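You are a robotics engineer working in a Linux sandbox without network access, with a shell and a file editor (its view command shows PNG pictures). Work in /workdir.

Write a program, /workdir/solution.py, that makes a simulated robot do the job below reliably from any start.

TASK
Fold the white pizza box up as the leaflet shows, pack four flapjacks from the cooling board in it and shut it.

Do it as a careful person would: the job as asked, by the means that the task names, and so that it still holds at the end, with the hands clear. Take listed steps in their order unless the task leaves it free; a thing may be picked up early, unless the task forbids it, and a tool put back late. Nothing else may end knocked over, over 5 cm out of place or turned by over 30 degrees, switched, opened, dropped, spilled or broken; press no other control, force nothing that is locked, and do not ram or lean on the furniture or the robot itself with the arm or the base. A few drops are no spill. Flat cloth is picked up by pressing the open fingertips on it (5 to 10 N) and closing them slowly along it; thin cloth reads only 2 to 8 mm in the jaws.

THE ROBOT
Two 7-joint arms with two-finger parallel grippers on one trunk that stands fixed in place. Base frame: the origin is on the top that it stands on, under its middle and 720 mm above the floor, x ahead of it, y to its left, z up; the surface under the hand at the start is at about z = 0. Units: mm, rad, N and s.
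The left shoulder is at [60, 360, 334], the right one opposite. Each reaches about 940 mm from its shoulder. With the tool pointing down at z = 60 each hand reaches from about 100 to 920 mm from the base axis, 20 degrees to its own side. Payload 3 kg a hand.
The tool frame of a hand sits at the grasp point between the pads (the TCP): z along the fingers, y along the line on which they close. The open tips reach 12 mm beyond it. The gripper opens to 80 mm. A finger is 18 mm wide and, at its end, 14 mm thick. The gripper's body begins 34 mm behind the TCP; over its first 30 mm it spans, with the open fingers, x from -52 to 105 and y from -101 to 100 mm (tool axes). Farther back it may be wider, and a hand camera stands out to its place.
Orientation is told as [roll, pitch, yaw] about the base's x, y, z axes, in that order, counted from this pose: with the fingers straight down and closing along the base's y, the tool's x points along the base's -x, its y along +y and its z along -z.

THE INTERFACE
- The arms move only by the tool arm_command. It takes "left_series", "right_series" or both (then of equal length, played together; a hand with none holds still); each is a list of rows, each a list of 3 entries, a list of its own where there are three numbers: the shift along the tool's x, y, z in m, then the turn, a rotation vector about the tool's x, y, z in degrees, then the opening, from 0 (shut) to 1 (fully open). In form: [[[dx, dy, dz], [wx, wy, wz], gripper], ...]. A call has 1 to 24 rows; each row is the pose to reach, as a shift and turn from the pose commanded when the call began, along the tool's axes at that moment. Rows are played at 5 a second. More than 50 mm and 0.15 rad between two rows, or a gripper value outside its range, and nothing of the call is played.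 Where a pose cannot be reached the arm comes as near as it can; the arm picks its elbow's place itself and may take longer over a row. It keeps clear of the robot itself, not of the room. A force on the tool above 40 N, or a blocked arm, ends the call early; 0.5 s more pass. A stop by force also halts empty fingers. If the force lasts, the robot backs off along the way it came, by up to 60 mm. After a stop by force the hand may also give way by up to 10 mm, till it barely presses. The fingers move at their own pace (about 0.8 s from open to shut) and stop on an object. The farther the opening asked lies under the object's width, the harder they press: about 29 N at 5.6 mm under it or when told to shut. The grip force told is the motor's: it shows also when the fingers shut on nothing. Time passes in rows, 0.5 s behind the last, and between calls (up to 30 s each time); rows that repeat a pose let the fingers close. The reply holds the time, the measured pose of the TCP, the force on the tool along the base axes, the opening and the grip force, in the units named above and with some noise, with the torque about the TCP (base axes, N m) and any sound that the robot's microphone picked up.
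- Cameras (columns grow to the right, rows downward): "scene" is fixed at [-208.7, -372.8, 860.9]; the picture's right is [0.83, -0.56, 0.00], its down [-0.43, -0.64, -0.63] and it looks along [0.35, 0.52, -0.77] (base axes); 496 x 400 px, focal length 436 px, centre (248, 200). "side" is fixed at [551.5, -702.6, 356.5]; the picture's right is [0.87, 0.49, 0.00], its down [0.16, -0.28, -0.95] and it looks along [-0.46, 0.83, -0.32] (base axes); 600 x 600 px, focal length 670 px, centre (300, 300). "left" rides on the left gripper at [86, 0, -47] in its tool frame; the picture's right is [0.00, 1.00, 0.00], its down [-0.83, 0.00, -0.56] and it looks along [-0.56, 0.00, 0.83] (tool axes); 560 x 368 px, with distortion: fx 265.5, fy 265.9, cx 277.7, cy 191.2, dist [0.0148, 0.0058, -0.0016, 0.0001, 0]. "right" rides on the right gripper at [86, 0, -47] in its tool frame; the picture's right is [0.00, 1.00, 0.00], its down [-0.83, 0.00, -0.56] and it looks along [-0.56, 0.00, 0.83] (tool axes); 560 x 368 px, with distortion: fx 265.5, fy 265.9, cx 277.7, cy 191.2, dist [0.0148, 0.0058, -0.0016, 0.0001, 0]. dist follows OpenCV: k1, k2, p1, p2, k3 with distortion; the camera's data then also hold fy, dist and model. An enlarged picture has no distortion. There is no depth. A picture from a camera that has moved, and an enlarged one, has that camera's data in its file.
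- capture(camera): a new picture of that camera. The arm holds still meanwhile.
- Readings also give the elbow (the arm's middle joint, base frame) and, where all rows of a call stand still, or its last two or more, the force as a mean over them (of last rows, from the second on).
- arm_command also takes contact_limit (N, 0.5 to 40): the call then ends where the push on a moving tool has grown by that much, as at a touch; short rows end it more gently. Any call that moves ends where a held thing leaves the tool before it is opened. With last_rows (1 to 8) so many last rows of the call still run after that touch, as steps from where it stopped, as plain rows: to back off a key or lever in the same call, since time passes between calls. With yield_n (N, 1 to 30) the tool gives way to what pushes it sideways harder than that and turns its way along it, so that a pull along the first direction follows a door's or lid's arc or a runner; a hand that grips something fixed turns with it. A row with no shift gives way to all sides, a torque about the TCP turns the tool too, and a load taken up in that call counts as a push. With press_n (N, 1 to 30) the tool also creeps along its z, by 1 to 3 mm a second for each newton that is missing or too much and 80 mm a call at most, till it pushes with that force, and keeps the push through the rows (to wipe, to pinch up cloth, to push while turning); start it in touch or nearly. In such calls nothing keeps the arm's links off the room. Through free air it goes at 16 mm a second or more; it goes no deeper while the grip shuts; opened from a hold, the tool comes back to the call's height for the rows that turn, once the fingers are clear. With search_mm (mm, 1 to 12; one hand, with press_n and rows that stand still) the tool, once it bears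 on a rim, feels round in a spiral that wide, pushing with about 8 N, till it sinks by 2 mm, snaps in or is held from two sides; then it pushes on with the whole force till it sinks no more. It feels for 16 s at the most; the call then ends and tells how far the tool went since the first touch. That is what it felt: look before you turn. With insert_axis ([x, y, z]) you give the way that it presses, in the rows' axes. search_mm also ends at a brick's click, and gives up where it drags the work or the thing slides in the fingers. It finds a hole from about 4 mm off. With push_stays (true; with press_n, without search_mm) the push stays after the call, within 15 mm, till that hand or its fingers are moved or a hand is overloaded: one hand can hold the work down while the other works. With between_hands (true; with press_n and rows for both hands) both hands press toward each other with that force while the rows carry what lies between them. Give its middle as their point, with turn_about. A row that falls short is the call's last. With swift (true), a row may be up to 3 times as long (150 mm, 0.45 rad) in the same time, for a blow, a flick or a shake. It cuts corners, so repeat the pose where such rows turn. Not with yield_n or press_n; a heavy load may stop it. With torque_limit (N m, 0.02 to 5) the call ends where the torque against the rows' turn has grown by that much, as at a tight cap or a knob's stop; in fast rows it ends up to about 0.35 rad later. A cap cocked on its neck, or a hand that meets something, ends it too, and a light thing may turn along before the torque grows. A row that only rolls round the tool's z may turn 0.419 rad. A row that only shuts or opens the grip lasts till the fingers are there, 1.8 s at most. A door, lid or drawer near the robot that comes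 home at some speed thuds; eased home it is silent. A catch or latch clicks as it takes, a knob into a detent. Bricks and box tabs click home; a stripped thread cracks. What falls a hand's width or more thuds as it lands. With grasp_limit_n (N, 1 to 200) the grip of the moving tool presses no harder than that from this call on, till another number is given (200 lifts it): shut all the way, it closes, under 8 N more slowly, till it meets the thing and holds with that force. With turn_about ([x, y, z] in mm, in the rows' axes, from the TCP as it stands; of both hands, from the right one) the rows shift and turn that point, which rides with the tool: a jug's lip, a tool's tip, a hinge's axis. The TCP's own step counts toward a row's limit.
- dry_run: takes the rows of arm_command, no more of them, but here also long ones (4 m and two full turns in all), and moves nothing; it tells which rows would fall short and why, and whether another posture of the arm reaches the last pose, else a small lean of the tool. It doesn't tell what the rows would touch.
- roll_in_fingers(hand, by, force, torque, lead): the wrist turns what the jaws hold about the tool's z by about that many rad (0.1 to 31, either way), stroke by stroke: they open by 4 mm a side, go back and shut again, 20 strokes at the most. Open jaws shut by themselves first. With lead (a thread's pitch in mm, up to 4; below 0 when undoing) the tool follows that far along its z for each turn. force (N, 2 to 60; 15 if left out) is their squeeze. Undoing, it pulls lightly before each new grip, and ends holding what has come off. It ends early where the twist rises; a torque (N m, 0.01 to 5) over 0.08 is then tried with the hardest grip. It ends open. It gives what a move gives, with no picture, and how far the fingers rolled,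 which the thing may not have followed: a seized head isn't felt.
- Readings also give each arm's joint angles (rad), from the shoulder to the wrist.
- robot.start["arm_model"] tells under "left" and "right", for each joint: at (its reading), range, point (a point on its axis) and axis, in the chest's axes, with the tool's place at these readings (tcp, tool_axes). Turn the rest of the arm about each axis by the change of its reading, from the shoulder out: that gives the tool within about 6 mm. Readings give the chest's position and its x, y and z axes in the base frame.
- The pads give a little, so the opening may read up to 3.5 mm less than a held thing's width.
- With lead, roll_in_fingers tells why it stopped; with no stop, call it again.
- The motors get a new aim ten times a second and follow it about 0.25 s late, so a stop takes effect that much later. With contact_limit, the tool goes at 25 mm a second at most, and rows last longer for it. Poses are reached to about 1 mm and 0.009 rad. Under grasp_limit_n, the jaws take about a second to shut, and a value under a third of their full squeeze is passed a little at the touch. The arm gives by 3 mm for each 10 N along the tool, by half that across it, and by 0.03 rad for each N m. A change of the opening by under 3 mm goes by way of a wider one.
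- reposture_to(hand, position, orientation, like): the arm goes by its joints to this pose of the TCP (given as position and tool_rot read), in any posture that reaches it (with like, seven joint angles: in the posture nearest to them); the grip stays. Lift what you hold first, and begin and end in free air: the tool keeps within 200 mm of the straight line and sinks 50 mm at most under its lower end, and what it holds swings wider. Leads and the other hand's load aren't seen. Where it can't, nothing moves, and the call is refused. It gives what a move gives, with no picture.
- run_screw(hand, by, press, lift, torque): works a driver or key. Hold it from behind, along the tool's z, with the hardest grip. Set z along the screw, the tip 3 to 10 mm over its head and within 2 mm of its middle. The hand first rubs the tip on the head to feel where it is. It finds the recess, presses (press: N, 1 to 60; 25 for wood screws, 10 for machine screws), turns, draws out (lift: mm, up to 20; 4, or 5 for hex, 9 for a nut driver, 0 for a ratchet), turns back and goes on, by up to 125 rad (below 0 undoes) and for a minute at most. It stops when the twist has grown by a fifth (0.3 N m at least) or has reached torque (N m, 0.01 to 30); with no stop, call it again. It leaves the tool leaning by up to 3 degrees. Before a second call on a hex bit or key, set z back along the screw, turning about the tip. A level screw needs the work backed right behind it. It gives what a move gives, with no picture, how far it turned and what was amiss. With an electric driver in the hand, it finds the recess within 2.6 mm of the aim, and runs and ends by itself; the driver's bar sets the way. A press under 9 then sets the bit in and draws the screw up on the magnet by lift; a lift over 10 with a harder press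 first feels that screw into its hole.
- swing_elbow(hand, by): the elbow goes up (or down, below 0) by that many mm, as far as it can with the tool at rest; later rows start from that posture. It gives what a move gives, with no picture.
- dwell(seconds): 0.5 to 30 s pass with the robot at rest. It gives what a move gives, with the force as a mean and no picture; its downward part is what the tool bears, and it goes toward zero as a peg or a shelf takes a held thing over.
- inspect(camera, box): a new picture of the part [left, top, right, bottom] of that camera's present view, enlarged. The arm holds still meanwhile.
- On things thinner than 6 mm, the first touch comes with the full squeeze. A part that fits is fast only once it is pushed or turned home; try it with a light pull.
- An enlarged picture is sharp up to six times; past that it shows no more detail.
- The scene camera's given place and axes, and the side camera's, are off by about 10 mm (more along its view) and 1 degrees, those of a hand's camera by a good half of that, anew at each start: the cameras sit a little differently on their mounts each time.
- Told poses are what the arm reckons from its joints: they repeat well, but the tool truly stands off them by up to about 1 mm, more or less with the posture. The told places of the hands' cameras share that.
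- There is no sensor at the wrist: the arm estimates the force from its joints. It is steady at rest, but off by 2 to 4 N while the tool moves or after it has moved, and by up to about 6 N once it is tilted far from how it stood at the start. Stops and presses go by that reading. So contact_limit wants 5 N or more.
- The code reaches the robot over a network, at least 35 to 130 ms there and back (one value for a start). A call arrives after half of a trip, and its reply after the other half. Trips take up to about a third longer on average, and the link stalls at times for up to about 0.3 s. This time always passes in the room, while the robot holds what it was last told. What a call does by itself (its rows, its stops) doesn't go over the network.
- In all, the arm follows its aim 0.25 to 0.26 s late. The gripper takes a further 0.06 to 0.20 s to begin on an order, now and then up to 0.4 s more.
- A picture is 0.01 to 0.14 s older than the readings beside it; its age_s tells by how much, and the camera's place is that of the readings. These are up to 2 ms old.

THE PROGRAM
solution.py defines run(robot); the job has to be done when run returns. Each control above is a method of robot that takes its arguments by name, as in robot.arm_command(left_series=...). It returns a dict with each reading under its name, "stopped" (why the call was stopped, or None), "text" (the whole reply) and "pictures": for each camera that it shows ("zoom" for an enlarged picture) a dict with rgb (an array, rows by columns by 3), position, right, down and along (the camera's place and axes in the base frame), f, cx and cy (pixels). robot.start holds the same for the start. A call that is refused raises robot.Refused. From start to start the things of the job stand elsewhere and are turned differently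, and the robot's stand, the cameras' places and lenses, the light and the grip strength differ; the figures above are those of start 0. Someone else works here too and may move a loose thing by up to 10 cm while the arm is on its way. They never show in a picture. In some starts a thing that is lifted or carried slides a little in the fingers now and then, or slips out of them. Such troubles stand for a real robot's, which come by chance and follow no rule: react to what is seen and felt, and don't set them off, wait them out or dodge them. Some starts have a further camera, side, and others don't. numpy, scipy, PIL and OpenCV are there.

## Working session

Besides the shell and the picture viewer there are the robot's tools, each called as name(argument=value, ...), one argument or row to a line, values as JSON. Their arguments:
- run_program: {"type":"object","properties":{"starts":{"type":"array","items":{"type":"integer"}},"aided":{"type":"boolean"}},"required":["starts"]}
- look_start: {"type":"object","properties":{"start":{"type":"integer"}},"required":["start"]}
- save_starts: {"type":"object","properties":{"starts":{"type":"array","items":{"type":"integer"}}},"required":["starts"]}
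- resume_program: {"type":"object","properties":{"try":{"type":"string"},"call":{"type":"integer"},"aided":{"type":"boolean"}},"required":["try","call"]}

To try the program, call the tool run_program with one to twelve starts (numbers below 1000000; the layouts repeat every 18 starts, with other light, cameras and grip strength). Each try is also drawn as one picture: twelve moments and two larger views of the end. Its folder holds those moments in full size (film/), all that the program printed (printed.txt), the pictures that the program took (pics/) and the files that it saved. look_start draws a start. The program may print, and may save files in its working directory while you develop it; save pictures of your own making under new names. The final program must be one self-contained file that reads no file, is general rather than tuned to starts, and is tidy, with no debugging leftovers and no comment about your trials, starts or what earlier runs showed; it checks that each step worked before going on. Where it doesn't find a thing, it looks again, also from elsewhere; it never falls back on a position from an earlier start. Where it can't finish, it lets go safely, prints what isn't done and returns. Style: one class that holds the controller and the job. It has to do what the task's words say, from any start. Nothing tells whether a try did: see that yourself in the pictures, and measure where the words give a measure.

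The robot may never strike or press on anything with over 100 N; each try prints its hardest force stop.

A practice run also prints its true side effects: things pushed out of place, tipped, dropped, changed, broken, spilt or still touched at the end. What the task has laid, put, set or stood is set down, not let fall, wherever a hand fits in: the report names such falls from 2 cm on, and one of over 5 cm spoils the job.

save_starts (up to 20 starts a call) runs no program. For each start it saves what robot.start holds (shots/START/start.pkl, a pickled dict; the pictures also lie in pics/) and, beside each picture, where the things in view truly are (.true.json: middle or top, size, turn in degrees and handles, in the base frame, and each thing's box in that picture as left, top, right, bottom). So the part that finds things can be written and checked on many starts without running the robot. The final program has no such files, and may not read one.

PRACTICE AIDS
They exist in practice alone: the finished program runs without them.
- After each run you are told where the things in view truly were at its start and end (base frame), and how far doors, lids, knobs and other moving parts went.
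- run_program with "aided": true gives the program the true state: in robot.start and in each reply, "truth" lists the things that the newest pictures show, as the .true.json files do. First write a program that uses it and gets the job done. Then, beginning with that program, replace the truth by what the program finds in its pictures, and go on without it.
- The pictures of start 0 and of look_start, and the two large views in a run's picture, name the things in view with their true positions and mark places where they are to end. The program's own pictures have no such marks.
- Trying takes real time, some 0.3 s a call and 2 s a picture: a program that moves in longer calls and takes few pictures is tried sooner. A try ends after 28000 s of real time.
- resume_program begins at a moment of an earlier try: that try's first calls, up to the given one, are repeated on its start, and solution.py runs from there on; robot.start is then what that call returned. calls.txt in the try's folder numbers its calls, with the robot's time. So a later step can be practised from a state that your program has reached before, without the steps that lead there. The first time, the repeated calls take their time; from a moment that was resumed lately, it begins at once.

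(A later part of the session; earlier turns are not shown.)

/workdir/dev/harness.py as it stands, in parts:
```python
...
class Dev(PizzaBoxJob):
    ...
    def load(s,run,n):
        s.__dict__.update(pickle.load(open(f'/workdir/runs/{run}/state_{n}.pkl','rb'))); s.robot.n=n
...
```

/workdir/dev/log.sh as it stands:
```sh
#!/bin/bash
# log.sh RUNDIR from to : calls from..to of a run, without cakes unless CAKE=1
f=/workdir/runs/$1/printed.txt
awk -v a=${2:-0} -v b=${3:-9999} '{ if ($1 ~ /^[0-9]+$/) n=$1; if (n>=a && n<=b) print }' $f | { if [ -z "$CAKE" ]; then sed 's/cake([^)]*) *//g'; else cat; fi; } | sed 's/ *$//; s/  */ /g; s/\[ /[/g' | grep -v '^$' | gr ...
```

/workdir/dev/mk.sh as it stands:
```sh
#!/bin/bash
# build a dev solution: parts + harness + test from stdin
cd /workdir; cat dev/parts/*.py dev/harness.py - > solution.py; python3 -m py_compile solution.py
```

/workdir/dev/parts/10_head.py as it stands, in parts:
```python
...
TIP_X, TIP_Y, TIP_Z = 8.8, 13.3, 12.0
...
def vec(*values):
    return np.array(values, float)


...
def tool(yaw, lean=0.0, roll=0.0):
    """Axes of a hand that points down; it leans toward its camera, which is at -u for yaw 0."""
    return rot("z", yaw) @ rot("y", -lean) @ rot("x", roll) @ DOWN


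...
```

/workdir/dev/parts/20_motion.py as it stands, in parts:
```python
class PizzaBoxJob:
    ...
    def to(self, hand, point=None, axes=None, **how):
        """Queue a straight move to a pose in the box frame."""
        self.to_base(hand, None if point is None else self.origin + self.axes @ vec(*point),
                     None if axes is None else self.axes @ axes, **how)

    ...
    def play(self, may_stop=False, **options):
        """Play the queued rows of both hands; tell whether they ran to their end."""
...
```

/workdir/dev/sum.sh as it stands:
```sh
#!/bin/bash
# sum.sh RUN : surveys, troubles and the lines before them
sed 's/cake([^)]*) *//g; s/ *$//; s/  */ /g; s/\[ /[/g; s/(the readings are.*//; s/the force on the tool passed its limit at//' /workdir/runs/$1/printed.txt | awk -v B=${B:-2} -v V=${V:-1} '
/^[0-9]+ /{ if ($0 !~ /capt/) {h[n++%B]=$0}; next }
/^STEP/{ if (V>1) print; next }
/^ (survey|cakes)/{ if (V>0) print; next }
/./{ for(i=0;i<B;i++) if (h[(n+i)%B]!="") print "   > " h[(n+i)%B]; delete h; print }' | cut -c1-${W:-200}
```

run_program(
  starts=[19,20,21,23,25,27,30,34],
  aided=true,
)

```text
start 19: the program ran to its end; ended at 731 s after 364 calls; force stops 1, the hardest at 40 N; side effects: none; picture: runs/087_start19/film.png
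truly, at the start (base frame, mm): white pizza box middle [170.0, -124.0, 2.0], turned -86.0 degrees; flapjack middle [98.0, 134.0, 19.0], turned -87.0 degrees; white pizza box inside top [172.0, -124.0, 3.0], turned -86.0 degrees; flapjack middle [202.0, 134.0, 19.0], turned -83.0 degrees; flapjack middle [202.0, 226.0, 19.0], turned -91.0 degrees; flapjack middle [98.0, 226.0, 19.0], turned -84.0 degrees; leaflet middle [451.0, 296.0, 133.0], turned -85.0 degrees; white pizza box lid flap middle [457.0, -104.0, 2.0], turned to 0.0 degrees (shut 90.0, open 0.0); white pizza box left lid wing middle [363.0, -24.0, 2.0], turned to 0.0 degrees (shut 90.0, open 0.0); light switch middle [739.0, 550.0, 430.0], turned to 8.0 degrees (shut -8.0, open 8.0); white pizza box lid middle [366.0, -110.0, 2.0], turned to 0.0 degrees (shut 90.0, open 0.0); white pizza box left back ear middle [264.0, -22.0, 2.0], turned to 0.0 degrees (shut 90.0, open 0.0); white pizza box right lid wing middle [375.0, -196.0, 2.0], turned to 0.0 degrees (shut 90.0, open 0.0); white pizza box back wall middle [271.0, -117.0, 2.0], turned to -0.0 degrees (shut 90.0, open 0.0)
truly, at the end (base frame, mm): white pizza box middle [350.0, -169.0, 2.0], turned -91.0 degrees; flapjack middle [310.0, -202.0, 14.0], turned -85.0 degrees; white pizza box inside top [351.0, -169.0, 3.0], turned -91.0 degrees; flapjack middle [314.0, -141.0, 14.0], turned -91.0 degrees; flapjack middle [387.0, -142.0, 14.0], turned -91.0 degrees; white pizza box lid middle [356.0, -169.0, 38.0], turned to 92.7 degrees (shut 90.0, open 0.0); white pizza box left lid wing middle [355.0, -96.0, 24.0], turned to 87.0 degrees (shut 90.0, open 0.0); white pizza box wall top middle [271.0, -168.0, 40.0], turned to 83.5 degrees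 (shut 90.0, open 0.0); white pizza box left side middle [351.0, -93.0, 21.0], turned to 89.8 degrees (shut 90.0, open 0.0); white pizza box back wall middle [432.0, -171.0, 21.0], turned to 88.4 degrees (shut 90.0, open 0.0); white pizza box left back ear middle [429.0, -116.0, 20.0], turned to 89.4 degrees (shut 90.0, open 0.0); white pizza box lid flap middle [279.0, -168.0, 22.0], turned to 87.1 degrees (shut 90.0, open 0.0); white pizza box inner wall middle [275.0, -168.0, 22.0], turned to 95.4 degrees (shut 90.0, open 0.0); white pizza box right lid wing middle [352.0, -242.0, 24.0], turned to 87.0 degrees (shut 90.0, open 0.0); white pizza box left front ear middle [272.0, -114.0, 21.0], turned to 89.5 degrees (shut 90.0, open 0.0); white pizza box front wall middle [268.0, -167.0, 21.0], turned to 89.2 degrees (shut 90.0, open 0.0)
truly, parts that move: white pizza box lid flap turns from 90 (shut) to 0 (open) degrees: 0 at the start, -2.1 to 106 on the way, 87.1 at the end; white pizza box left lid wing turns from 90 (shut) to 0 (open) degrees: 0 at the start, 0 to 97 on the way, 87 at the end; light switch turns from -8 (shut) to 8 (open) degrees: 8 at the start, 8 to 8 on the way, 8 at the end; white pizza box lid turns from 90 (shut) to 0 (open) degrees: 0 at the start, -0.5 to 92.7 on the way, 92.7 at the end; white pizza box left back ear turns from 90 (shut) to 0 (open) degrees: 0 at the start, -41.6 to 150.1 on the way, 89.4 at the end; white pizza box right lid wing turns from 90 (shut) to 0 (open) degrees: 0 at the start, 0 to 95.4 on the way, 87 at the end; white pizza box back wall turns from 90 (shut) to 0 (open) degrees: -0 at the start, -0.7 to 90.6 on the way, 88.4 at the end; white pizza box right back ear turns from 90 (shut) to 0 (open) degrees: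 0 at the start, -47 to 151.5 on the way, 89.4 at the end

start 20: the program ran to its end; ended at 701 s after 334 calls; force stops 1, the hardest at 42 N; side effects: none; picture: runs/087_start20/film.png
truly, at the start (base frame, mm): white pizza box middle [170.0, -125.0, 2.0], turned -99.0 degrees; flapjack middle [202.0, 226.0, 19.0], turned -91.0 degrees; white pizza box inside top [171.0, -126.0, 3.0], turned -99.0 degrees; flapjack middle [98.0, 226.0, 19.0], turned -84.0 degrees; flapjack middle [202.0, 134.0, 19.0], turned -83.0 degrees; flapjack middle [98.0, 134.0, 19.0], turned -87.0 degrees; leaflet middle [452.0, 299.0, 133.0], turned -88.0 degrees; white pizza box left lid wing middle [379.0, -70.0, 2.0], turned to 0.0 degrees (shut 90.0, open 0.0); white pizza box left back ear middle [283.0, -46.0, 2.0], turned to 0.0 degrees (shut 90.0, open 0.0); white pizza box lid flap middle [454.0, -169.0, 2.0], turned to 0.0 degrees (shut 90.0, open 0.0); white pizza box lid middle [364.0, -155.0, 2.0], turned to 0.0 degrees (shut 90.0, open 0.0); white pizza box back wall middle [269.0, -140.0, 2.0], turned to -0.0 degrees (shut 90.0, open 0.0); white pizza box left side middle [184.0, -31.0, 2.0], turned to 0.0 degrees (shut 90.0, open 0.0); white pizza box right lid wing middle [353.0, -241.0, 2.0], turned to 0.0 degrees (shut 90.0, open 0.0); cooling board middle [150.0, 180.0, 4.0], turned -90.0 degrees; white pizza box right back ear middle [254.0, -235.0, 2.0], turned to 0.0 degrees (shut 90.0, open 0.0)
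truly, at the end (base frame, mm): white pizza box middle [303.0, -170.0, 2.0], turned -80.0 degrees; flapjack middle [271.0, -206.0, 14.0], turned -81.0 degrees; white pizza box inside top [305.0, -170.0, 3.0], turned -80.0 degrees; flapjack middle [262.0, -150.0, 14.0], turned -80.0 degrees; flapjack middle [347.0, -195.0, 14.0], turned -80.0 degrees; flapjack middle [335.0, -136.0, 14.0], turned -81.0 degrees; white pizza box lid middle [310.0, -169.0, 37.0], turned to 95.1 degrees (shut 90.0, open 0.0); white pizza box left lid wing middle [295.0, -98.0, 23.0], turned to 86.9 degrees (shut 90.0, open 0.0); white pizza box wall top middle [226.0, -184.0, 39.0], turned to 91.7 degrees (shut 90.0, open 0.0); white pizza box left side middle [290.0, -94.0, 21.0], turned to 89.4 degrees (shut 90.0, open 0.0); white pizza box left back ear middle [371.0, -102.0, 21.0], turned to 89.2 degrees (shut 90.0, open 0.0); white pizza box back wall middle [385.0, -156.0, 21.0], turned to 86.8 degrees (shut 90.0, open 0.0); white pizza box lid flap middle [234.0, -182.0, 20.0], turned to 84.3 degrees (shut 90.0, open 0.0); white pizza box inner wall middle [230.0, -183.0, 21.0], turned to 87.2 degrees (shut 90.0, open 0.0); white pizza box right lid wing middle [321.0, -241.0, 23.0], turned to 86.9 degrees (shut 90.0, open 0.0); white pizza box left front ear middle [217.0, -131.0, 21.0], turned to 89.5 degrees (shut 90.0, open 0.0)
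truly, parts that move: white pizza box left lid wing turns from 90 (shut) to 0 (open) degrees: 0 at the start, 0 to 96.9 on the way, 86.9 at the end; white pizza box left back ear turns from 90 (shut) to 0 (open) degrees: 0 at the start, -36.7 to 151.1 on the way, 89.2 at the end; white pizza box lid flap turns from 90 (shut) to 0 (open) degrees: 0 at the start, 0 to 108.3 on the way, 84.3 at the end; white pizza box lid turns from 90 (shut) to 0 (open) degrees: 0 at the start, -0.5 to 95.1 on the way, 95.1 at the end; white pizza box back wall turns from 90 (shut) to 0 (open) degrees: -0 at the start, -0.6 to 90.6 on the way, 86.8 at the end; white pizza box left side turns from 90 (shut) to 0 (open) degrees: 0 at the start, -0.1 to 148.3 on the way, 89.4 at the end; white pizza box right lid wing turns from 90 (shut) to 0 (open) degrees: 0 at the start, 0 to 95.1 on the way, 86.9 at the end; white pizza box right back ear turns from 90 (shut) to 0 (open) degrees: 0 at the start, -51.3 to 148.8 on the way, 89.2 at the end

start 21: the program ran to its end; ended at 406 s after 200 calls; force stops 1, the hardest at 40 N; side effects: none; picture: runs/087_start21/film.png
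truly, at the start (base frame, mm): white pizza box middle [136.0, -126.0, 2.0], turned -88.0 degrees; flapjack middle [48.0, 226.0, 19.0], turned -84.0 degrees; white pizza box inside top [137.0, -126.0, 3.0], turned -88.0 degrees; flapjack middle [152.0, 134.0, 19.0], turned -83.0 degrees; flapjack middle [48.0, 134.0, 19.0], turned -87.0 degrees; flapjack middle [152.0, 226.0, 19.0], turned -91.0 degrees; leaflet middle [400.0, 313.0, 133.0], turned -87.0 degrees; white pizza box lid flap middle [423.0, -118.0, 2.0], turned to 0.0 degrees (shut 90.0, open 0.0); white pizza box left lid wing middle [332.0, -34.0, 2.0], turned to 0.0 degrees (shut 90.0, open 0.0)
truly, at the end (base frame, mm): white pizza box middle [321.0, -114.0, 2.0], turned -89.0 degrees; flapjack middle [48.0, 226.0, 19.0], turned -84.0 degrees; white pizza box inside top [322.0, -114.0, 3.0], turned -89.0 degrees; flapjack middle [152.0, 134.0, 19.0], turned -83.0 degrees; flapjack middle [48.0, 134.0, 19.0], turned -87.0 degrees; flapjack middle [152.0, 226.0, 19.0], turned -91.0 degrees; white pizza box right back ear middle [404.0, -167.0, 20.0], turned to 79.2 degrees (shut 90.0, open 0.0); white pizza box back wall middle [421.0, -112.0, 2.0], turned to 0.1 degrees (shut 90.0, open 0.0); white pizza box wall top middle [216.0, -116.0, 35.0], turned to 55.6 degrees (shut 90.0, open 0.0); white pizza box left back ear middle [401.0, -56.0, 21.0], turned to 81.6 degrees (shut 90.0, open 0.0); white pizza box front wall middle [227.0, -116.0, 17.0], turned to 51.5 degrees (shut 90.0, open 0.0); white pizza box right side middle [322.0, -190.0, 21.0], turned to 90.0 degrees (shut 90.0, open 0.0); white pizza box inner wall middle [235.0, -115.0, 43.0], turned to 55.9 degrees (shut 90.0, open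 0.0); white pizza box left side middle [319.0, -36.0, 21.0], turned to 87.2 degrees (shut 90.0, open 0.0); white pizza box right front ear middle [242.0, -168.0, 20.0], turned to 86.7 degrees (shut 90.0, open 0.0); white pizza box left front ear middle [239.0, -61.0, 22.0], turned to 84.5 degrees (shut 90.0, open 0.0)
truly, parts that move: white pizza box lid flap turns from 90 (shut) to 0 (open) degrees: 0 at the start, 0 to 0 on the way, 0 at the end; white pizza box left lid wing turns from 90 (shut) to 0 (open) degrees: 0 at the start, 0 to 0.1 on the way, 0.1 at the end; white pizza box lid turns from 90 (shut) to 0 (open) degrees: 0 at the start, -0.2 to 0.1 on the way, -0.1 at the end; white pizza box back wall turns from 90 (shut) to 0 (open) degrees: -0 at the start, -0.8 to 0.5 on the way, 0.1 at the end; white pizza box left back ear turns from 90 (shut) to 0 (open) degrees: 0 at the start, -28.5 to 152.1 on the way, 81.6 at the end; white pizza box right lid wing turns from 90 (shut) to 0 (open) degrees: 0 at the start, 0 to 0.1 on the way, 0.1 at the end; white pizza box right back ear turns from 90 (shut) to 0 (open) degrees: 0 at the start, -51.5 to 147.8 on the way, 79.2 at the end; white pizza box left side turns from 90 (shut) to 0 (open) degrees: 0 at the start, -0.1 to 146.5 on the way, 87.2 at the end

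start 23: the program ran to its end; ended at 400 s after 198 calls; force stops 1, the hardest at 40 N; side effects: none; picture: runs/087_start23/film.png
truly, at the start (base frame, mm): white pizza box middle [179.0, -124.0, 2.0], turned -95.0 degrees; flapjack middle [202.0, 226.0, 19.0], turned -91.0 degrees; white pizza box inside top [181.0, -124.0, 3.0], turned -95.0 degrees; flapjack middle [98.0, 226.0, 19.0], turned -84.0 degrees; flapjack middle [202.0, 134.0, 19.0], turned -83.0 degrees; flapjack middle [98.0, 134.0, 19.0], turned -87.0 degrees; leaflet middle [469.0, 302.0, 133.0], turned -81.0 degrees; light switch middle [739.0, 550.0, 430.0], turned to 8.0 degrees (shut -8.0, open 8.0); white pizza box lid flap middle [465.0, -148.0, 2.0], turned to 0.0 degrees (shut 90.0, open 0.0); white pizza box left lid wing middle [385.0, -55.0, 2.0], turned to 0.0 degrees (shut 90.0, open 0.0); white pizza box lid middle [375.0, -140.0, 2.0], turned to 0.0 degrees (shut 90.0, open 0.0); white pizza box left back ear middle [287.0, -37.0, 2.0], turned to 0.0 degrees (shut 90.0, open 0.0); white pizza box right lid wing middle [370.0, -227.0, 2.0], turned to 0.0 degrees (shut 90.0, open 0.0); white pizza box back wall middle [279.0, -132.0, 2.0], turned to -0.0 degrees (shut 90.0, open 0.0)
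truly, at the end (base frame, mm): white pizza box middle [321.0, -114.0, 2.0], turned -89.0 degrees; flapjack middle [202.0, 226.0, 19.0], turned -91.0 degrees; white pizza box inside top [323.0, -114.0, 3.0], turned -89.0 degrees; flapjack middle [98.0, 226.0, 19.0], turned -84.0 degrees; flapjack middle [202.0, 134.0, 19.0], turned -83.0 degrees; flapjack middle [98.0, 134.0, 19.0], turned -87.0 degrees; white pizza box right back ear middle [405.0, -168.0, 21.0], turned to 79.2 degrees (shut 90.0, open 0.0); white pizza box back wall middle [422.0, -112.0, 2.0], turned to 0.1 degrees (shut 90.0, open 0.0); white pizza box wall top middle [217.0, -116.0, 34.0], turned to 54.1 degrees (shut 90.0, open 0.0); white pizza box left back ear middle [402.0, -57.0, 21.0], turned to 81.9 degrees (shut 90.0, open 0.0); white pizza box front wall middle [228.0, -116.0, 16.0], turned to 50.9 degrees (shut 90.0, open 0.0); white pizza box right side middle [323.0, -191.0, 21.0], turned to 89.5 degrees (shut 90.0, open 0.0); white pizza box inner wall middle [234.0, -116.0, 46.0], turned to 49.1 degrees (shut 90.0, open 0.0); white pizza box left side middle [320.0, -37.0, 21.0], turned to 87.2 degrees (shut 90.0, open 0.0); white pizza box right front ear middle [243.0, -169.0, 21.0], turned to 86.3 degrees (shut 90.0, open 0.0); white pizza box left front ear middle [240.0, -62.0, 22.0], turned to 84.4 degrees (shut 90.0, open 0.0)
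truly, parts that move: light switch turns from -8 (shut) to 8 (open) degrees: 8 at the start, 8 to 8 on the way, 8 at the end; white pizza box lid flap turns from 90 (shut) to 0 (open) degrees: 0 at the start, 0 to 0 on the way, 0 at the end; white pizza box left lid wing turns from 90 (shut) to 0 (open) degrees: 0 at the start, 0 to 0.1 on the way, 0.1 at the end; white pizza box lid turns from 90 (shut) to 0 (open) degrees: 0 at the start, -0.3 to 0.1 on the way, -0.1 at the end; white pizza box left back ear turns from 90 (shut) to 0 (open) degrees: 0 at the start, -36.3 to 152.8 on the way, 81.9 at the end; white pizza box right lid wing turns from 90 (shut) to 0 (open) degrees: 0 at the start, 0 to 0.1 on the way, 0.1 at the end; white pizza box back wall turns from 90 (shut) to 0 (open) degrees: -0 at the start, -0.5 to 0.5 on the way, 0.1 at the end; white pizza box left side turns from 90 (shut) to 0 (open) degrees: 0 at the start, -0.1 to 148.2 on the way, 87.2 at the end

start 25: the program ran to its end; ended at 713 s after 362 calls; force stops 5, the hardest at 48 N; side effects: none; picture: runs/087_start25/film.png
truly, at the start (base frame, mm): white pizza box middle [180.0, -126.0, 2.0], turned -82.0 degrees; flapjack middle [98.0, 226.0, 19.0], turned -84.0 degrees; white pizza box inside top [182.0, -126.0, 3.0], turned -82.0 degrees; flapjack middle [202.0, 226.0, 19.0], turned -91.0 degrees; flapjack middle [202.0, 134.0, 19.0], turned -83.0 degrees; flapjack middle [98.0, 134.0, 19.0], turned -87.0 degrees; leaflet middle [441.0, 305.0, 133.0], turned -93.0 degrees; white pizza box lid flap middle [465.0, -88.0, 2.0], turned to 0.0 degrees (shut 90.0, open 0.0); white pizza box left lid wing middle [366.0, -14.0, 2.0], turned to 0.0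 degrees (shut 90.0, open 0.0); light switch middle [739.0, 550.0, 430.0], turned to 8.0 degrees (shut -8.0, open 8.0); white pizza box lid middle [375.0, -100.0, 2.0], turned to 0.0 degrees (shut 90.0, open 0.0); white pizza box right lid wing middle [389.0, -185.0, 2.0], turned to 0.0 degrees (shut 90.0, open 0.0); white pizza box left back ear middle [267.0, -18.0, 2.0], turned to 0.0 degrees (shut 90.0, open 0.0); white pizza box back wall middle [280.0, -113.0, 2.0], turned to -0.0 degrees (shut 90.0, open 0.0); white pizza box right back ear middle [292.0, -207.0, 2.0], turned to 0.0 degrees (shut 90.0, open 0.0); white pizza box left side middle [168.0, -31.0, 2.0], turned to 0.0 degrees (shut 90.0, open 0.0)
truly, at the end (base frame, mm): white pizza box middle [344.0, -80.0, 2.0], turned -89.0 degrees; flapjack middle [306.0, -105.0, 14.0], turned -88.0 degrees; white pizza box inside top [345.0, -80.0, 3.0], turned -89.0 degrees; flapjack middle [304.0, -47.0, 14.0], turned -88.0 degrees; flapjack middle [380.0, -104.0, 14.0], turned -90.0 degrees; flapjack middle [378.0, -45.0, 14.0], turned -91.0 degrees; white pizza box right lid wing middle [464.0, -157.0, 109.0], turned to 55.5 degrees (shut 90.0, open 0.0); white pizza box lid flap middle [484.0, -77.0, 187.0], turned to 61.1 degrees (shut 90.0, open 0.0); white pizza box left lid wing middle [460.0, 2.0, 109.0], turned to 57.0 degrees (shut 90.0, open 0.0); white pizza box lid middle [473.0, -77.0, 103.0], turned to 26.7 degrees (shut 90.0, open 0.0); white pizza box right back ear middle [425.0, -134.0, 21.0], turned to 84.3 degrees (shut 90.0, open 0.0); white pizza box left back ear middle [422.0, -23.0, 21.0], turned to 85.3 degrees (shut 90.0, open 0.0); white pizza box back wall middle [438.0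, -78.0, 16.0], turned to 46.9 degrees (shut 90.0, open 0.0); leaflet middle [485.0, 301.0, 133.0], turned -95.0 degrees; white pizza box right side middle [345.0, -158.0, 21.0], turned to 88.1 degrees (shut 90.0, open 0.0); white pizza box left side middle [342.0, -4.0, 21.0], turned to 89.2 degrees (shut 90.0, open 0.0)
truly, parts that move: white pizza box lid flap turns from 90 (shut) to 0 (open) degrees: 0 at the start, 0 to 105.2 on the way, 61.1 at the end; white pizza box left lid wing turns from 90 (shut) to 0 (open) degrees: 0 at the start, -0.7 to 99.2 on the way, 57 at the end; light switch turns from -8 (shut) to 8 (open) degrees: 8 at the start, 8 to 8 on the way, 8 at the end; white pizza box lid turns from 90 (shut) to 0 (open) degrees: 0 at the start, -0.5 to 53.7 on the way, 26.7 at the end; white pizza box right lid wing turns from 90 (shut) to 0 (open) degrees: 0 at the start, 0 to 95.3 on the way, 55.5 at the end; white pizza box left back ear turns from 90 (shut) to 0 (open) degrees: 0 at the start, -38.6 to 152.8 on the way, 85.3 at the end; white pizza box back wall turns from 90 (shut) to 0 (open) degrees: -0 at the start, -0.7 to 90.7 on the way, 46.9 at the end; white pizza box right back ear turns from 90 (shut) to 0 (open) degrees: 0 at the start, -52.5 to 150 on the way, 84.3 at the end

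start 27: the program ran to its end; ended at 708 s after 332 calls; force stops 0; side effects: none; picture: runs/087_start27/film.png
truly, at the start (base frame, mm): white pizza box middle [188.0, -117.0, 2.0], turned -91.0 degrees; flapjack middle [98.0, 226.0, 19.0], turned -84.0 degrees; white pizza box inside top [190.0, -117.0, 3.0], turned -91.0 degrees; flapjack middle [202.0, 226.0, 19.0], turned -91.0 degrees; flapjack middle [202.0, 134.0, 19.0], turned -83.0 degrees; flapjack middle [98.0, 134.0, 19.0], turned -87.0 degrees; leaflet middle [460.0, 299.0, 133.0], turned -95.0 degrees; white pizza box lid flap middle [475.0, -122.0, 2.0], turned to 0.0 degrees (shut 90.0, open 0.0); light switch middle [739.0, 550.0, 430.0], turned to 8.0 degrees (shut -8.0, open 8.0); white pizza box lid middle [384.0, -120.0, 2.0], turned to 0.0 degrees (shut 90.0, open 0.0); white pizza box left lid wing middle [389.0, -34.0, 2.0], turned to 0.0 degrees (shut 90.0, open 0.0); white pizza box right lid wing middle [385.0, -207.0, 2.0], turned to 0.0 degrees (shut 90.0, open 0.0); white pizza box back wall middle [289.0, -118.0, 2.0], turned to -0.0 degrees (shut 90.0, open 0.0); white pizza box left back ear middle [290.0, -23.0, 2.0], turned to 0.0 degrees (shut 90.0, open 0.0); white pizza box right back ear middle [286.0, -214.0, 2.0], turned to 0.0 degrees (shut 90.0, open 0.0)
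truly, at the end (base frame, mm): white pizza box middle [348.0, -171.0, 2.0], turned -92.0 degrees; flapjack middle [309.0, -203.0, 14.0], turned -90.0 degrees; white pizza box inside top [350.0, -171.0, 3.0], turned -92.0 degrees; flapjack middle [313.0, -143.0, 14.0], turned -92.0 degrees; flapjack middle [384.0, -204.0, 14.0], turned -92.0 degrees; flapjack middle [386.0, -145.0, 14.0], turned -93.0 degrees; white pizza box lid middle [353.0, -171.0, 38.0], turned to 91.7 degrees (shut 90.0, open 0.0); white pizza box left lid wing middle [354.0, -98.0, 24.0], turned to 86.8 degrees (shut 90.0, open 0.0); white pizza box wall top middle [269.0, -168.0, 40.0], turned to 83.0 degrees (shut 90.0, open 0.0); white pizza box left side middle [351.0, -94.0, 21.0], turned to 88.9 degrees (shut 90.0, open 0.0); white pizza box left back ear middle [428.0, -119.0, 21.0], turned to 89.4 degrees (shut 90.0, open 0.0); white pizza box back wall middle [430.0, -174.0, 21.0], turned to 89.2 degrees (shut 90.0, open 0.0); white pizza box lid flap middle [277.0, -168.0, 22.0], turned to 88.3 degrees (shut 90.0, open 0.0); white pizza box inner wall middle [273.0, -168.0, 22.0], turned to 95.8 degrees (shut 90.0, open 0.0); white pizza box right lid wing middle [348.0, -244.0, 24.0], turned to 86.8 degrees (shut 90.0, open 0.0); white pizza box left front ear middle [272.0, -115.0, 21.0], turned to 89.5 degrees (shut 90.0, open 0.0)
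truly, parts that move: white pizza box lid flap turns from 90 (shut) to 0 (open) degrees: 0 at the start, 0 to 105.2 on the way, 88.3 at the end; light switch turns from -8 (shut) to 8 (open) degrees: 8 at the start, 8 to 8 on the way, 8 at the end; white pizza box lid turns from 90 (shut) to 0 (open) degrees: 0 at the start, -0.5 to 91.7 on the way, 91.7 at the end; white pizza box left lid wing turns from 90 (shut) to 0 (open) degrees: 0 at the start, 0 to 96.6 on the way, 86.8 at the end; white pizza box right lid wing turns from 90 (shut) to 0 (open) degrees: 0 at the start, -0.2 to 95.7 on the way, 86.8 at the end; white pizza box back wall turns from 90 (shut) to 0 (open) degrees: -0 at the start, -0.6 to 90.6 on the way, 89.2 at the end; white pizza box left back ear turns from 90 (shut) to 0 (open) degrees: 0 at the start, -38.7 to 151.4 on the way, 89.4 at the end; white pizza box right back ear turns from 90 (shut) to 0 (open) degrees: 0 at the start, -50 to 149.9 on the way, 89.4 at the end

start 30: the program ran to its end; ended at 716 s after 350 calls; force stops 2, the hardest at 40 N; side effects: none; picture: runs/087_start30/film.png
truly, at the start (base frame, mm): white pizza box middle [166.0, -126.0, 2.0], turned -92.0 degrees; flapjack middle [202.0, 134.0, 19.0], turned -83.0 degrees; white pizza box inside top [168.0, -126.0, 3.0], turned -92.0 degrees; flapjack middle [98.0, 134.0, 19.0], turned -87.0 degrees; flapjack middle [202.0, 226.0, 19.0], turned -91.0 degrees; flapjack middle [98.0, 226.0, 19.0], turned -84.0 degrees; leaflet middle [460.0, 295.0, 133.0], turned -98.0 degrees; light switch middle [739.0, 550.0, 430.0], turned to 8.0 degrees (shut -8.0, open 8.0); white pizza box lid flap middle [454.0, -134.0, 2.0], turned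 to 0.0 degrees (shut 90.0, open 0.0); white pizza box left lid wing middle [368.0, -46.0, 2.0], turned to 0.0 degrees (shut 90.0, open 0.0); white pizza box lid middle [363.0, -132.0, 2.0], turned to 0.0 degrees (shut 90.0, open 0.0); white pizza box left back ear middle [269.0, -34.0, 2.0], turned to 0.0 degrees (shut 90.0, open 0.0)
truly, at the end (base frame, mm): white pizza box middle [348.0, -171.0, 2.0], turned -92.0 degrees; flapjack middle [309.0, -201.0, 14.0], turned -92.0 degrees; white pizza box inside top [350.0, -172.0, 3.0], turned -92.0 degrees; flapjack middle [311.0, -141.0, 14.0], turned -92.0 degrees; flapjack middle [383.0, -203.0, 14.0], turned -92.0 degrees; flapjack middle [385.0, -144.0, 14.0], turned -93.0 degrees; white pizza box lid middle [354.0, -172.0, 38.0], turned to 91.8 degrees (shut 90.0, open 0.0); white pizza box left lid wing middle [354.0, -99.0, 24.0], turned to 86.8 degrees (shut 90.0, open 0.0); white pizza box wall top middle [269.0, -169.0, 40.0], turned to 82.6 degrees (shut 90.0, open 0.0); white pizza box left side middle [351.0, -95.0, 21.0], turned to 88.9 degrees (shut 90.0, open 0.0); white pizza box left back ear middle [428.0, -119.0, 21.0], turned to 89.4 degrees (shut 90.0, open 0.0); white pizza box back wall middle [430.0, -174.0, 21.0], turned to 89.1 degrees (shut 90.0, open 0.0); white pizza box lid flap middle [277.0, -169.0, 22.0], turned to 88.1 degrees (shut 90.0, open 0.0); white pizza box inner wall middle [273.0, -169.0, 22.0], turned to 96.3 degrees (shut 90.0, open 0.0); white pizza box right lid wing middle [349.0, -244.0, 24.0], turned to 86.8 degrees (shut 90.0, open 0.0); white pizza box left front ear middle [271.0, -116.0, 21.0], turned to 89.5 degrees (shut 90.0, open 0.0)
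truly, parts that move: light switch turns from -8 (shut) to 8 (open) degrees: 8 at the start, 8 to 8 on the way, 8 at the end; white pizza box lid flap turns from 90 (shut) to 0 (open) degrees: 0 at the start, 0 to 105.6 on the way, 88.1 at the end; white pizza box left lid wing turns from 90 (shut) to 0 (open) degrees: 0 at the start, -0.1 to 96.9 on the way, 86.8 at the end; white pizza box lid turns from 90 (shut) to 0 (open) degrees: 0 at the start, -0.5 to 91.8 on the way, 91.8 at the end; white pizza box left back ear turns from 90 (shut) to 0 (open) degrees: 0 at the start, -36.3 to 155.4 on the way, 89.4 at the end; white pizza box back wall turns from 90 (shut) to 0 (open) degrees: -0 at the start, -0.7 to 90.6 on the way, 89.1 at the end; white pizza box right lid wing turns from 90 (shut) to 0 (open) degrees: 0 at the start, -0.3 to 96 on the way, 86.8 at the end; white pizza box right back ear turns from 90 (shut) to 0 (open) degrees: 0 at the start, -55.3 to 147.8 on the way, 89.4 at the end

start 34: the program ran to its end; ended at 692 s after 334 calls; force stops 0; side effects: none; picture: runs/087_start34/film.png
truly, at the start (base frame, mm): white pizza box middle [134.0, -128.0, 2.0], turned -88.0 degrees; flapjack middle [48.0, 134.0, 19.0], turned -87.0 degrees; white pizza box inside top [136.0, -128.0, 3.0], turned -88.0 degrees; flapjack middle [48.0, 226.0, 19.0], turned -84.0 degrees; flapjack middle [152.0, 226.0, 19.0], turned -91.0 degrees; flapjack middle [152.0, 134.0, 19.0], turned -83.0 degrees; leaflet middle [429.0, 296.0, 133.0], turned -81.0 degrees; white pizza box lid flap middle [421.0, -119.0, 2.0], turned to 0.0 degrees (shut 90.0, open 0.0); white pizza box left lid wing middle [330.0, -36.0, 2.0], turned to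 0.0 degrees (shut 90.0, open 0.0); white pizza box lid middle [330.0, -122.0, 2.0], turned to 0.0 degrees (shut 90.0, open 0.0); white pizza box right lid wing middle [336.0, -208.0, 2.0], turned to 0.0 degrees (shut 90.0, open 0.0); white pizza box left back ear middle [231.0, -30.0, 2.0], turned to 0.0 degrees (shut 90.0, open 0.0); white pizza box back wall middle [235.0, -125.0, 2.0], turned to -0.0 degrees (shut 90.0, open 0.0)
truly, at the end (base frame, mm): white pizza box middle [347.0, -170.0, 2.0], turned -90.0 degrees; flapjack middle [308.0, -199.0, 14.0], turned -94.0 degrees; white pizza box inside top [348.0, -170.0, 3.0], turned -90.0 degrees; flapjack middle [309.0, -142.0, 14.0], turned -90.0 degrees; flapjack middle [383.0, -202.0, 14.0], turned -90.0 degrees; flapjack middle [383.0, -140.0, 14.0], turned -90.0 degrees; white pizza box lid middle [352.0, -170.0, 38.0], turned to 91.7 degrees (shut 90.0, open 0.0); white pizza box left lid wing middle [349.0, -97.0, 24.0], turned to 86.9 degrees (shut 90.0, open 0.0); white pizza box wall top middle [268.0, -170.0, 40.0], turned to 84.1 degrees (shut 90.0, open 0.0); white pizza box left side middle [346.0, -93.0, 21.0], turned to 89.4 degrees (shut 90.0, open 0.0); white pizza box left back ear middle [425.0, -114.0, 21.0], turned to 89.4 degrees (shut 90.0, open 0.0); white pizza box back wall middle [429.0, -169.0, 21.0], turned to 89.3 degrees (shut 90.0, open 0.0); white pizza box lid flap middle [276.0, -170.0, 22.0], turned to 88.3 degrees (shut 90.0, open 0.0); white pizza box inner wall middle [272.0, -170.0, 22.0], turned to 94.7 degrees (shut 90.0, open 0.0); white pizza box right lid wing middle [350.0, -242.0, 24.0], turned to 86.8 degrees (shut 90.0, open 0.0); white pizza box left front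 ear middle [268.0, -117.0, 21.0], turned to 89.5 degrees (shut 90.0, open 0.0)
truly, parts that move: white pizza box lid flap turns from 90 (shut) to 0 (open) degrees: 0 at the start, 0 to 105.6 on the way, 88.3 at the end; white pizza box left lid wing turns from 90 (shut) to 0 (open) degrees: 0 at the start, -0.2 to 96.4 on the way, 86.9 at the end; white pizza box lid turns from 90 (shut) to 0 (open) degrees: 0 at the start, -0.5 to 91.7 on the way, 91.7 at the end; white pizza box right lid wing turns from 90 (shut) to 0 (open) degrees: 0 at the start, -0.2 to 96.1 on the way, 86.8 at the end; white pizza box left back ear turns from 90 (shut) to 0 (open) degrees: 0 at the start, -41.8 to 154 on the way, 89.4 at the end; white pizza box back wall turns from 90 (shut) to 0 (open) degrees: -0 at the start, -0.6 to 90.7 on the way, 89.3 at the end; white pizza box right back ear turns from 90 (shut) to 0 (open) degrees: 0 at the start, -53.8 to 147.8 on the way, 89.4 at the end; white pizza box left side turns from 90 (shut) to 0 (open) degrees: 0 at the start, -0.1 to 149.5 on the way, 89.4 at the end
```

```bash
cd /workdir/dev; for s in 19 20 21 23 25 27 30 34; do echo "== $s"; V=0 W=190 ./sum.sh 087_start$s | head -16; done
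```

```text
== 19
   > 9 draw_blank t13 R[-80.1 0. 18.3] F[-2 -2 1] w80.1 TOUCH6
   > 10 draw_blank t18 R[-125.5 -2.5 16. ] F[-3 0 1] w80.1 BOX(269,-114,2 y2 t0) stopped in row 21 (right hand):  40 N 
lay the blank out: the right hand was held up: stopped in row 21 (right hand):  40 N 
   > 239 put t506 R[-242.8 249.3 55.1] F[0 0 -1] w50.2
   > 240 put t509 R[-89.4 137.4 57. ] F[1 0 0] w36.1 stopped in row 12 (right hand): the held thing left the tool; the commanded pose is now the measured one
pack flapjack 3: the flapjack didn't come along: stopped in row 12 (right hand): the held thing left the tool; the commanded pose is now the measured one
   > 257 pick t527 R[-140.5 207.6 24.7] F[0 1 0] w49.9
   > 258 put t530 R[-140.2 207. 55.3] F[0 1 0] w38.5 stopped in row 4 (right hand): the held thing left the tool; the commanded pose is now the measured one
pack flapjack 3: the flapjack didn't come along: stopped in row 4 (right hand): the held thing left the tool; the commanded pose is now the measured one
== 20
   > 309 tuck_flap t639 L[-56.9 32. 82. ] F[1 4 14] w0.0 bw=88 l=81 lf=88
   > 310 tuck_flap t641 L[-56.8 30.8 81.7] F[-3 -1 6] w0.7 bw=85 iw=87 l=84 lf=84 rbe=89 wt=92 stopped in row 8 (left hand):  42 N 
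tuck the flap in and shut the lid: the left hand was held up: stopped in row 8 (left hand):  42 N 
== 21
   > 9 draw_blank t14 R[-80. -0. 18.3] F[0 1 3] w80.0 TOUCH6
   > 10 draw_blank t18 R[-192.8 -7.6 16. ] F[-1 3 2] w80.0 BOX(202,-121,2 y1 t0) stopped in row 17 (right hand):  40 N 
lay the blank out: the right hand was held up: stopped in row 17 (right hand):  40 N 
   > 134 roll_front t298 L[-75.1 43.5 27. ] F[2 0 1] w21.3 fw=87 iw=82 wt=77
   > 135 roll_front t299 L[-76.6 43.6 27. ] F[1 -1 2] w13.4 fw=90 iw=97 wt=72
roll the front wall and click its tabs: the left hand doesn't hold the rolled wall: its jaws read 13.4 mm
   > 155 roll_front t332 L[-178.3 0.3 13.2] F[1 0 1] w0.0
   > 156 roll_front t334 L[-168.8 0.4 12.5] F[0 -1 1] w0.0 fw=52
roll the front wall and click its tabs: the finger missed the inner wall's edge
   > 175 roll_front t365 L[-178.9 -0. 13.3] F[1 -1 1] w0.0
   > 176 roll_front t367 L[-169.2 -0.4 13.1] F[0 -1 2] w0.0
roll the front wall and click its tabs: the finger missed the inner wall's edge
   > 195 roll_front t399 L[-179.1 0.1 13.2] F[0 0 1] w0.0
   > 196 roll_front t401 L[-169.1 -0.1 13. ] F[1 0 0] w0.0
roll the front wall and click its tabs: the finger missed the inner wall's edge
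   > 199 back_off t405 R[54.6 -11.7 45.9] F[0 -1 2] w64.0
== 23
   > 9 draw_blank t14 R[-80.1 0.7 18.2] F[-2 1 1] w80.1 TOUCH7
   > 10 draw_blank t17 R[-179.9 -2.8 16.3] F[0 1 1] w80.1 BOX(214,-123,2 y-4 t0) stopped in row 13 (right hand):  40 N 
lay the blank out: the right hand was held up: stopped in row 13 (right hand):  40 N 
   > 131 roll_front t292 L[-74. 43.9 26.7] F[1 0 2] w21.3 fw=88 iw=76 wt=81
   > 132 roll_front t293 L[-75.5 43.9 26.4] F[-2 0 2] w15.4 fw=90 iw=89 wt=77
roll the front wall and click its tabs: the left hand doesn't hold the rolled wall: its jaws read 15.4 mm
   > 152 roll_front t326 L[-178. -0.2 13.4] F[-2 1 0] w0.0
   > 153 roll_front t327 L[-168.2 0.2 13.7] F[-2 1 2] w0.0 fw=55 wt=58
roll the front wall and click its tabs: the finger missed the inner wall's edge
   > 173 roll_front t360 L[-178.6 -0.6 13.2] F[-1 2 1] w0.0
   > 174 roll_front t361 L[-168.5 -0.6 13.4] F[-1 0 1] w0.0 fw=56 wt=57
roll the front wall and click its tabs: the finger missed the inner wall's edge
   > 193 roll_front t393 L[-178.4 0.2 13.5] F[-1 1 2] w0.0
   > 194 roll_front t394 L[-168.8 -0.3 13.5] F[-2 1 0] w0.0 fw=56 ls=87 wt=57
roll the front wall and click its tabs: the finger missed the inner wall's edge
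   > 197 back_off t399 R[55.1 -12.2 44.8] F[-2 3 1] w64.0 BOX(321,-114,2 y1 t0) iw=50
== 25
   > 45 hold t95 L[10. 37.8 17. ] F[-1 3 5] w64.5
   > 46 hold t96 L[11.1 36.6 17.7] F[-4 7 15] w64.5 BOX(323,-115,2 y0 t0) stopped in row 3 (left hand):  40 N 
fold the right side up: the left hand was held up: stopped in row 3 (left hand):  40 N 
   > 307 draw_lid_do t629 L[-29.5 88.5 107.9] F[4 8 15] w0.0 R[-23. -86.1 99.9] F[0 -8 6] w0.0 BOX(360,-168,2 y-3 t0) llw=95
   > 308 draw_lid_do t630 L[-30.5 88.7 106.7] F[-1 4 0] w0.0 R[-24.7 -87.5 95. ] F[4 -5 0] w0.0 llw=88 rlw=76 stopped in row 3 (left hand):  40 N 
lower the lid with its wings inside: the left and right hand was held up: stopped in row 3 (left hand):  40 N 
   > 328 draw_lid_do t662 L[-27.7 88.2 109.1] F[6 9 18] w0.0 R[-22.7 -85.4 99.8] F[2 -6 4] w0.0 BOX(350,-136,2 y-7 t0) llw=99
   > 329 draw_lid_do t663 L[-28.9 88.8 108.4] F[-2 4 3] w0.0 R[-25.5 -86.5 92.8] F[3 -6 2] w0.0 l=53 llw=96 wt=83 stopped in row 3 (left hand):  40 N 
lower the lid with its wings inside: the left and right hand was held up: stopped in row 3 (left hand):  40 N 
   > 344 draw_lid_do repo t684 L[198.2 119.6 230.2] F[4 4 28] w0.0
   > 345 draw_lid_do t685 L[201.8 119.6 226.9] F[1 0 0] w0.0 R[197. -116.2 207.8] F[3 -4 1] w0.0 stopped in row 2 (left hand):  48 N 
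lower the lid with its wings inside: the left and right hand was held up: stopped in row 2 (left hand):  48 N 
   > 357 draw_lid_do repo t706 L[197.8 118.1 233.3] F[-1 3 37] w0.0
   > 358 draw_lid_do t707 L[199.3 118.3 231.4] F[-1 1 0] w0.0 R[196.3 -116.3 210.5] F[4 -3 1] w0.0 stopped in row 2 (left hand):  45 N 
lower the lid with its wings inside: the left and right hand was held up: stopped in row 2 (left hand):  45 N 
   > 361 back_off t711 R[196.7 -150.9 230.1] F[3 -3 1] w0.0
== 27
   > 225 pick t496 R[-242.9 249.9 24.6] F[0 -2 1] w50.4
   > 226 put t498 R[-243. 249.8 54.5] F[-1 -1 1] w33.6 stopped in row 4 (right hand): the held thing left the tool; the commanded pose is now the measured one
pack flapjack 3: the flapjack didn't come along: stopped in row 4 (right hand): the held thing left the tool; the commanded pose is now the measured one
== 30
   > 43 hold t94 L[10.4 37.6 16.6] F[1 0 1] w64.2
   > 44 hold t95 L[10.7 37.1 16.6] F[-2 7 15] w64.2 stopped in row 3 (left hand):  40 N 
fold the right side up: the left hand was held up: stopped in row 3 (left hand):  40 N 
   > 60 hold t116 L[10.5 38. 16.7] F[0 0 2] w64.2
   > 61 hold t117 L[11. 36.7 16.7] F[-2 5 14] w64.2 stopped in row 3 (left hand):  40 N 
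fold the right side up: the left hand was held up: stopped in row 3 (left hand):  40 N 
== 34
   > 221 dry False
   > 222 pick t486 R[-293. 251.6 69.6] F[1 0 0] w79.6
pack flapjack 3: the flapjack is no longer where it was seen
```

```bash
cd /workdir/dev; W=170; export W; ./log.sh 087_start21 120 138 | cut -d' ' -f1,4-; echo; ./log.sh 087_start23 118 134| cut -d' ' -f1,4-; echo; for s in 19 20 25 27 30 34; do ./log.sh 087_start$s | grep roll_front | tail -5 | head -4| cut -d' ' -f1,4- | cut -c1-110; echo; done
```

```text
120 L[-169.2 0.2 19.2] F[-7 1 4] w0.0 iw=4 wt=24
121 L[-111.3 42.1 80.1] F[-1 -3 2] w34.1 fw=61 iw=12 rfe=84 rs=84 wt=52
122 L[-73.1 43.4 54.6] F[-2 0 5] w45.8 fw=91 iw=15 lfe=99 ls=86 rfe=99 rs=86 wt=74
123 L[-68.8 43. 45.2] F[1 -2 5] w42.7 fw=88 iw=25 lfe=92 ls=88 rfe=92 rs=88 wt=84
124 L[-66.8 43.7 34.7] F[3 2 4] w36.0 fw=87 iw=29 lfe=89 ls=90 rfe=89 rs=90 wt=98
125 L[-69. 43.2 25.8] F[1 1 1] w26.7 fw=90 iw=49 stopped in row 4 (left hand): the held thing left the tool; the commanded pose is now the measured one
126 L[-70.3 43.1 25.1] F[3 0 3] w26.3 iw=52
127 L[-72.2 43.5 24.8] F[4 -1 2] w21.9 fw=89 iw=58
128 L[-75.7 43.7 26.6] F[6 -2 0] w17.3 iw=79 wt=84
129 L[-76. 43.8 26.6] F[6 -2 0] w17.1 iw=80 ls=89
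130 L[-75.2 43.9 27.2] F[3 0 1] w21.6 fw=88 iw=76 wt=82
131 L[-76.2 44.1 27.4] F[2 0 3] w14.8 fw=90 iw=90 wt=76
132 L[-75.3 44. 26.6] F[3 0 1] w21.3 fw=88 iw=80 wt=79
133 L[-76.4 43.7 27.1] F[1 1 2] w14.1 fw=90 iw=94 wt=74
134 L[-75.1 43.5 27. ] F[2 0 1] w21.3 fw=87 iw=82 wt=77
135 L[-76.6 43.6 27. ] F[1 -1 2] w13.4 fw=90 iw=97 wt=72
roll wall and click its tabs: the left hand doesn't hold the rolled wall: its jaws read 13.4 mm
136 R[57.4 -10.3 16.6] F[0 -1 29] w63.8 iw=101 wt=70
137 L[-76.6 43.9 26.8] F[0 -1 1] w79.6 fw=52 iw=56 lfe=85 ls=88 rfe=87 wt=56
138 R[54.8 -12.4 45.6] F[-1 1 -1] w63.9 BOX(322,-114,2 y1 t0)

118 L[-169.3 -0. 19. ] F[-8 2 3] w0.0 iw=3 wt=23
119 L[-111.5 43. 80.6] F[-2 -4 3] w33.6 fw=63 iw=11 lfe=84 rfe=85 rs=84 wt=47
120 L[-74.7 43.8 55. ] F[-3 0 4] w45.1 fw=91 iw=16 lfe=99 ls=85 rfe=97 rs=86 wt=72
121 L[-70.5 43.5 46.8] F[-2 -1 10] w41.6 iw=26 ls=88 rs=87 wt=79
122 L[-68.1 43.7 36. ] F[-1 0 6] w35.0 fw=87 iw=29 lfe=90 ls=90 rfe=90 rs=90 wt=98
123 L[-69.6 43.9 25.3] F[2 1 6] w25.9 fw=88 iw=51
124 L[-71.6 43.8 25.1] F[3 0 5] w22.0 iw=58
125 L[-74.3 43.6 26.4] F[7 0 0] w18.2 iw=74 wt=88
126 L[-74.7 43.7 26.2] F[6 0 0] w18.2
127 L[-73.9 43.7 26.8] F[0 1 1] w22.0 fw=88 iw=72 wt=85
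128 L[-75.3 43.7 26.7] F[-1 2 3] w16.4 fw=89 iw=84 wt=80
129 L[-74.2 43.8 26. ] F[1 2 1] w21.7 fw=88 iw=77 wt=81
130 L[-75.5 43.7 26.3] F[0 1 0] w15.4 fw=90 iw=90 wt=76
131 L[-74. 43.9 26.7] F[1 0 2] w21.3 fw=88 iw=76 wt=81
132 L[-75.5 43.9 26.4] F[-2 0 2] w15.4 fw=90 iw=89 wt=77
roll wall and click its tabs: the left hand doesn't hold the rolled wall: its jaws read 15.4 mm
133 R[57.3 -9.9 17. ] F[0 0 30] w64.0 iw=90
134 L[-74.6 44.1 26.1] F[-1 0 2] w79.8 fw=51 iw=49 lfe=85 ls=88 rfe=87 wt=54

125 L[-70. 43.5 25.8] F[3 -1 4] w26.0
126 L[-72.2 43.4 26.1] F[1 -2 4] w21.8 iw=70 wt=87
127 L[-76. 43.3 28. ] F[3 -2 4] w11.4 fw=90 iw=104 wt=70
128 L[-77.6 43.2 28.2] F[2 -1 6] w9.0 iw=109 wt=71

110 L[-71.2 43.7 24.9] F[2 -2 4] w25.8 iw=52
111 L[-72.6 43.5 24.7] F[4 0 1] w21.9 iw=58
112 L[-76.1 43.4 27. ] F[3 -3 2] w15.1 iw=90 wt=78
113 L[-78.7 43.2 27.8] F[0 -1 4] w9.2 fw=90 iw=108 wt=72

128 L[-69. 44.1 25.6] F[2 2 3] w25.5 iw=52
129 L[-70.6 44.1 24.7] F[4 0 3] w22.1 fw=88 iw=58
130 L[-75.2 43.9 27.1] F[5 1 1] w13.5 iw=97 wt=73
131 L[-76.7 44. 27.6] F[2 0 2] w9.1 fw=90 iw=109 wt=71

112 L[-75.1 43.5 27.7] F[6 -2 0] w14.4 iw=93 wt=75
113 L[-75.3 43.4 27.7] F[5 -2 0] w14.0
114 L[-75.2 43.2 27.9] F[1 -2 1] w21.6 iw=88 wt=74
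115 L[-77.1 43.4 28.4] F[-1 -1 1] w9.2 fw=90 iw=110 wt=70

143 L[-70. 42.7 24.9] F[1 0 5] w24.3 fw=88 iw=54
144 L[-71.3 42.6 24.7] F[2 -2 2] w21.3 iw=60
145 L[-74.9 42.9 27. ] F[3 -2 3] w12.5 fw=90 iw=101 wt=71
146 L[-76.7 42.7 26.9] F[1 1 5] w9.1 iw=110 wt=70

113 L[-71.7 43.6 24.6] F[2 -1 2] w21.4
114 L[-76.9 43.5 27.5] F[1 -1 0] w9.9 fw=90 iw=109 wt=70 stopped in row 4 (left hand): the held thing left the
115 L[-76.8 43.5 27.4] F[0 1 2] w9.9
116 L[-77.1 43.5 27.4] F[0 1 2] w9.2 wt=71
```

```bash
cd /workdir/dev; grep STEP ../runs/087_start23/printed.txt | tail -1; grep STEP ../runs/087_start21/printed.txt | tail -1; ./mk.sh <<'E'
def test(j):
    import glob
    d=pickle.load(open(sorted(glob.glob('/workdir/runs/087_start23/state_*.pkl'),key=lambda f:int(f.split('_')[-1][:-4]))[-2],'rb'))
    for k in 'origin yaw axes table'.split(): setattr(j,k,d[k])
    def back(u, z, v, jaw=0.0, **how):
        axes = tool(-90)
        j.to('left', vec(u, v, z + j.table) - axes @ vec(0, jaw / 2 + TIP_Y, TIP_Z), axes, jaw=jaw, **how)
    back(-62 + TIP_Y, 14, 44, 21, speed=10); j.play()
    back(-66 + TIP_Y, 16.4, 44, 16.6, speed=8); j.play()
    back(-72 + TIP_Y, 20, 44, 10, speed=8); j.play()
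    j.to('left',jaw=0); j.play()
E
```

```text
STEP 4 roll the front wall and click its tabs after call 106
STEP 4 roll the front wall and click its tabs after call 107
```

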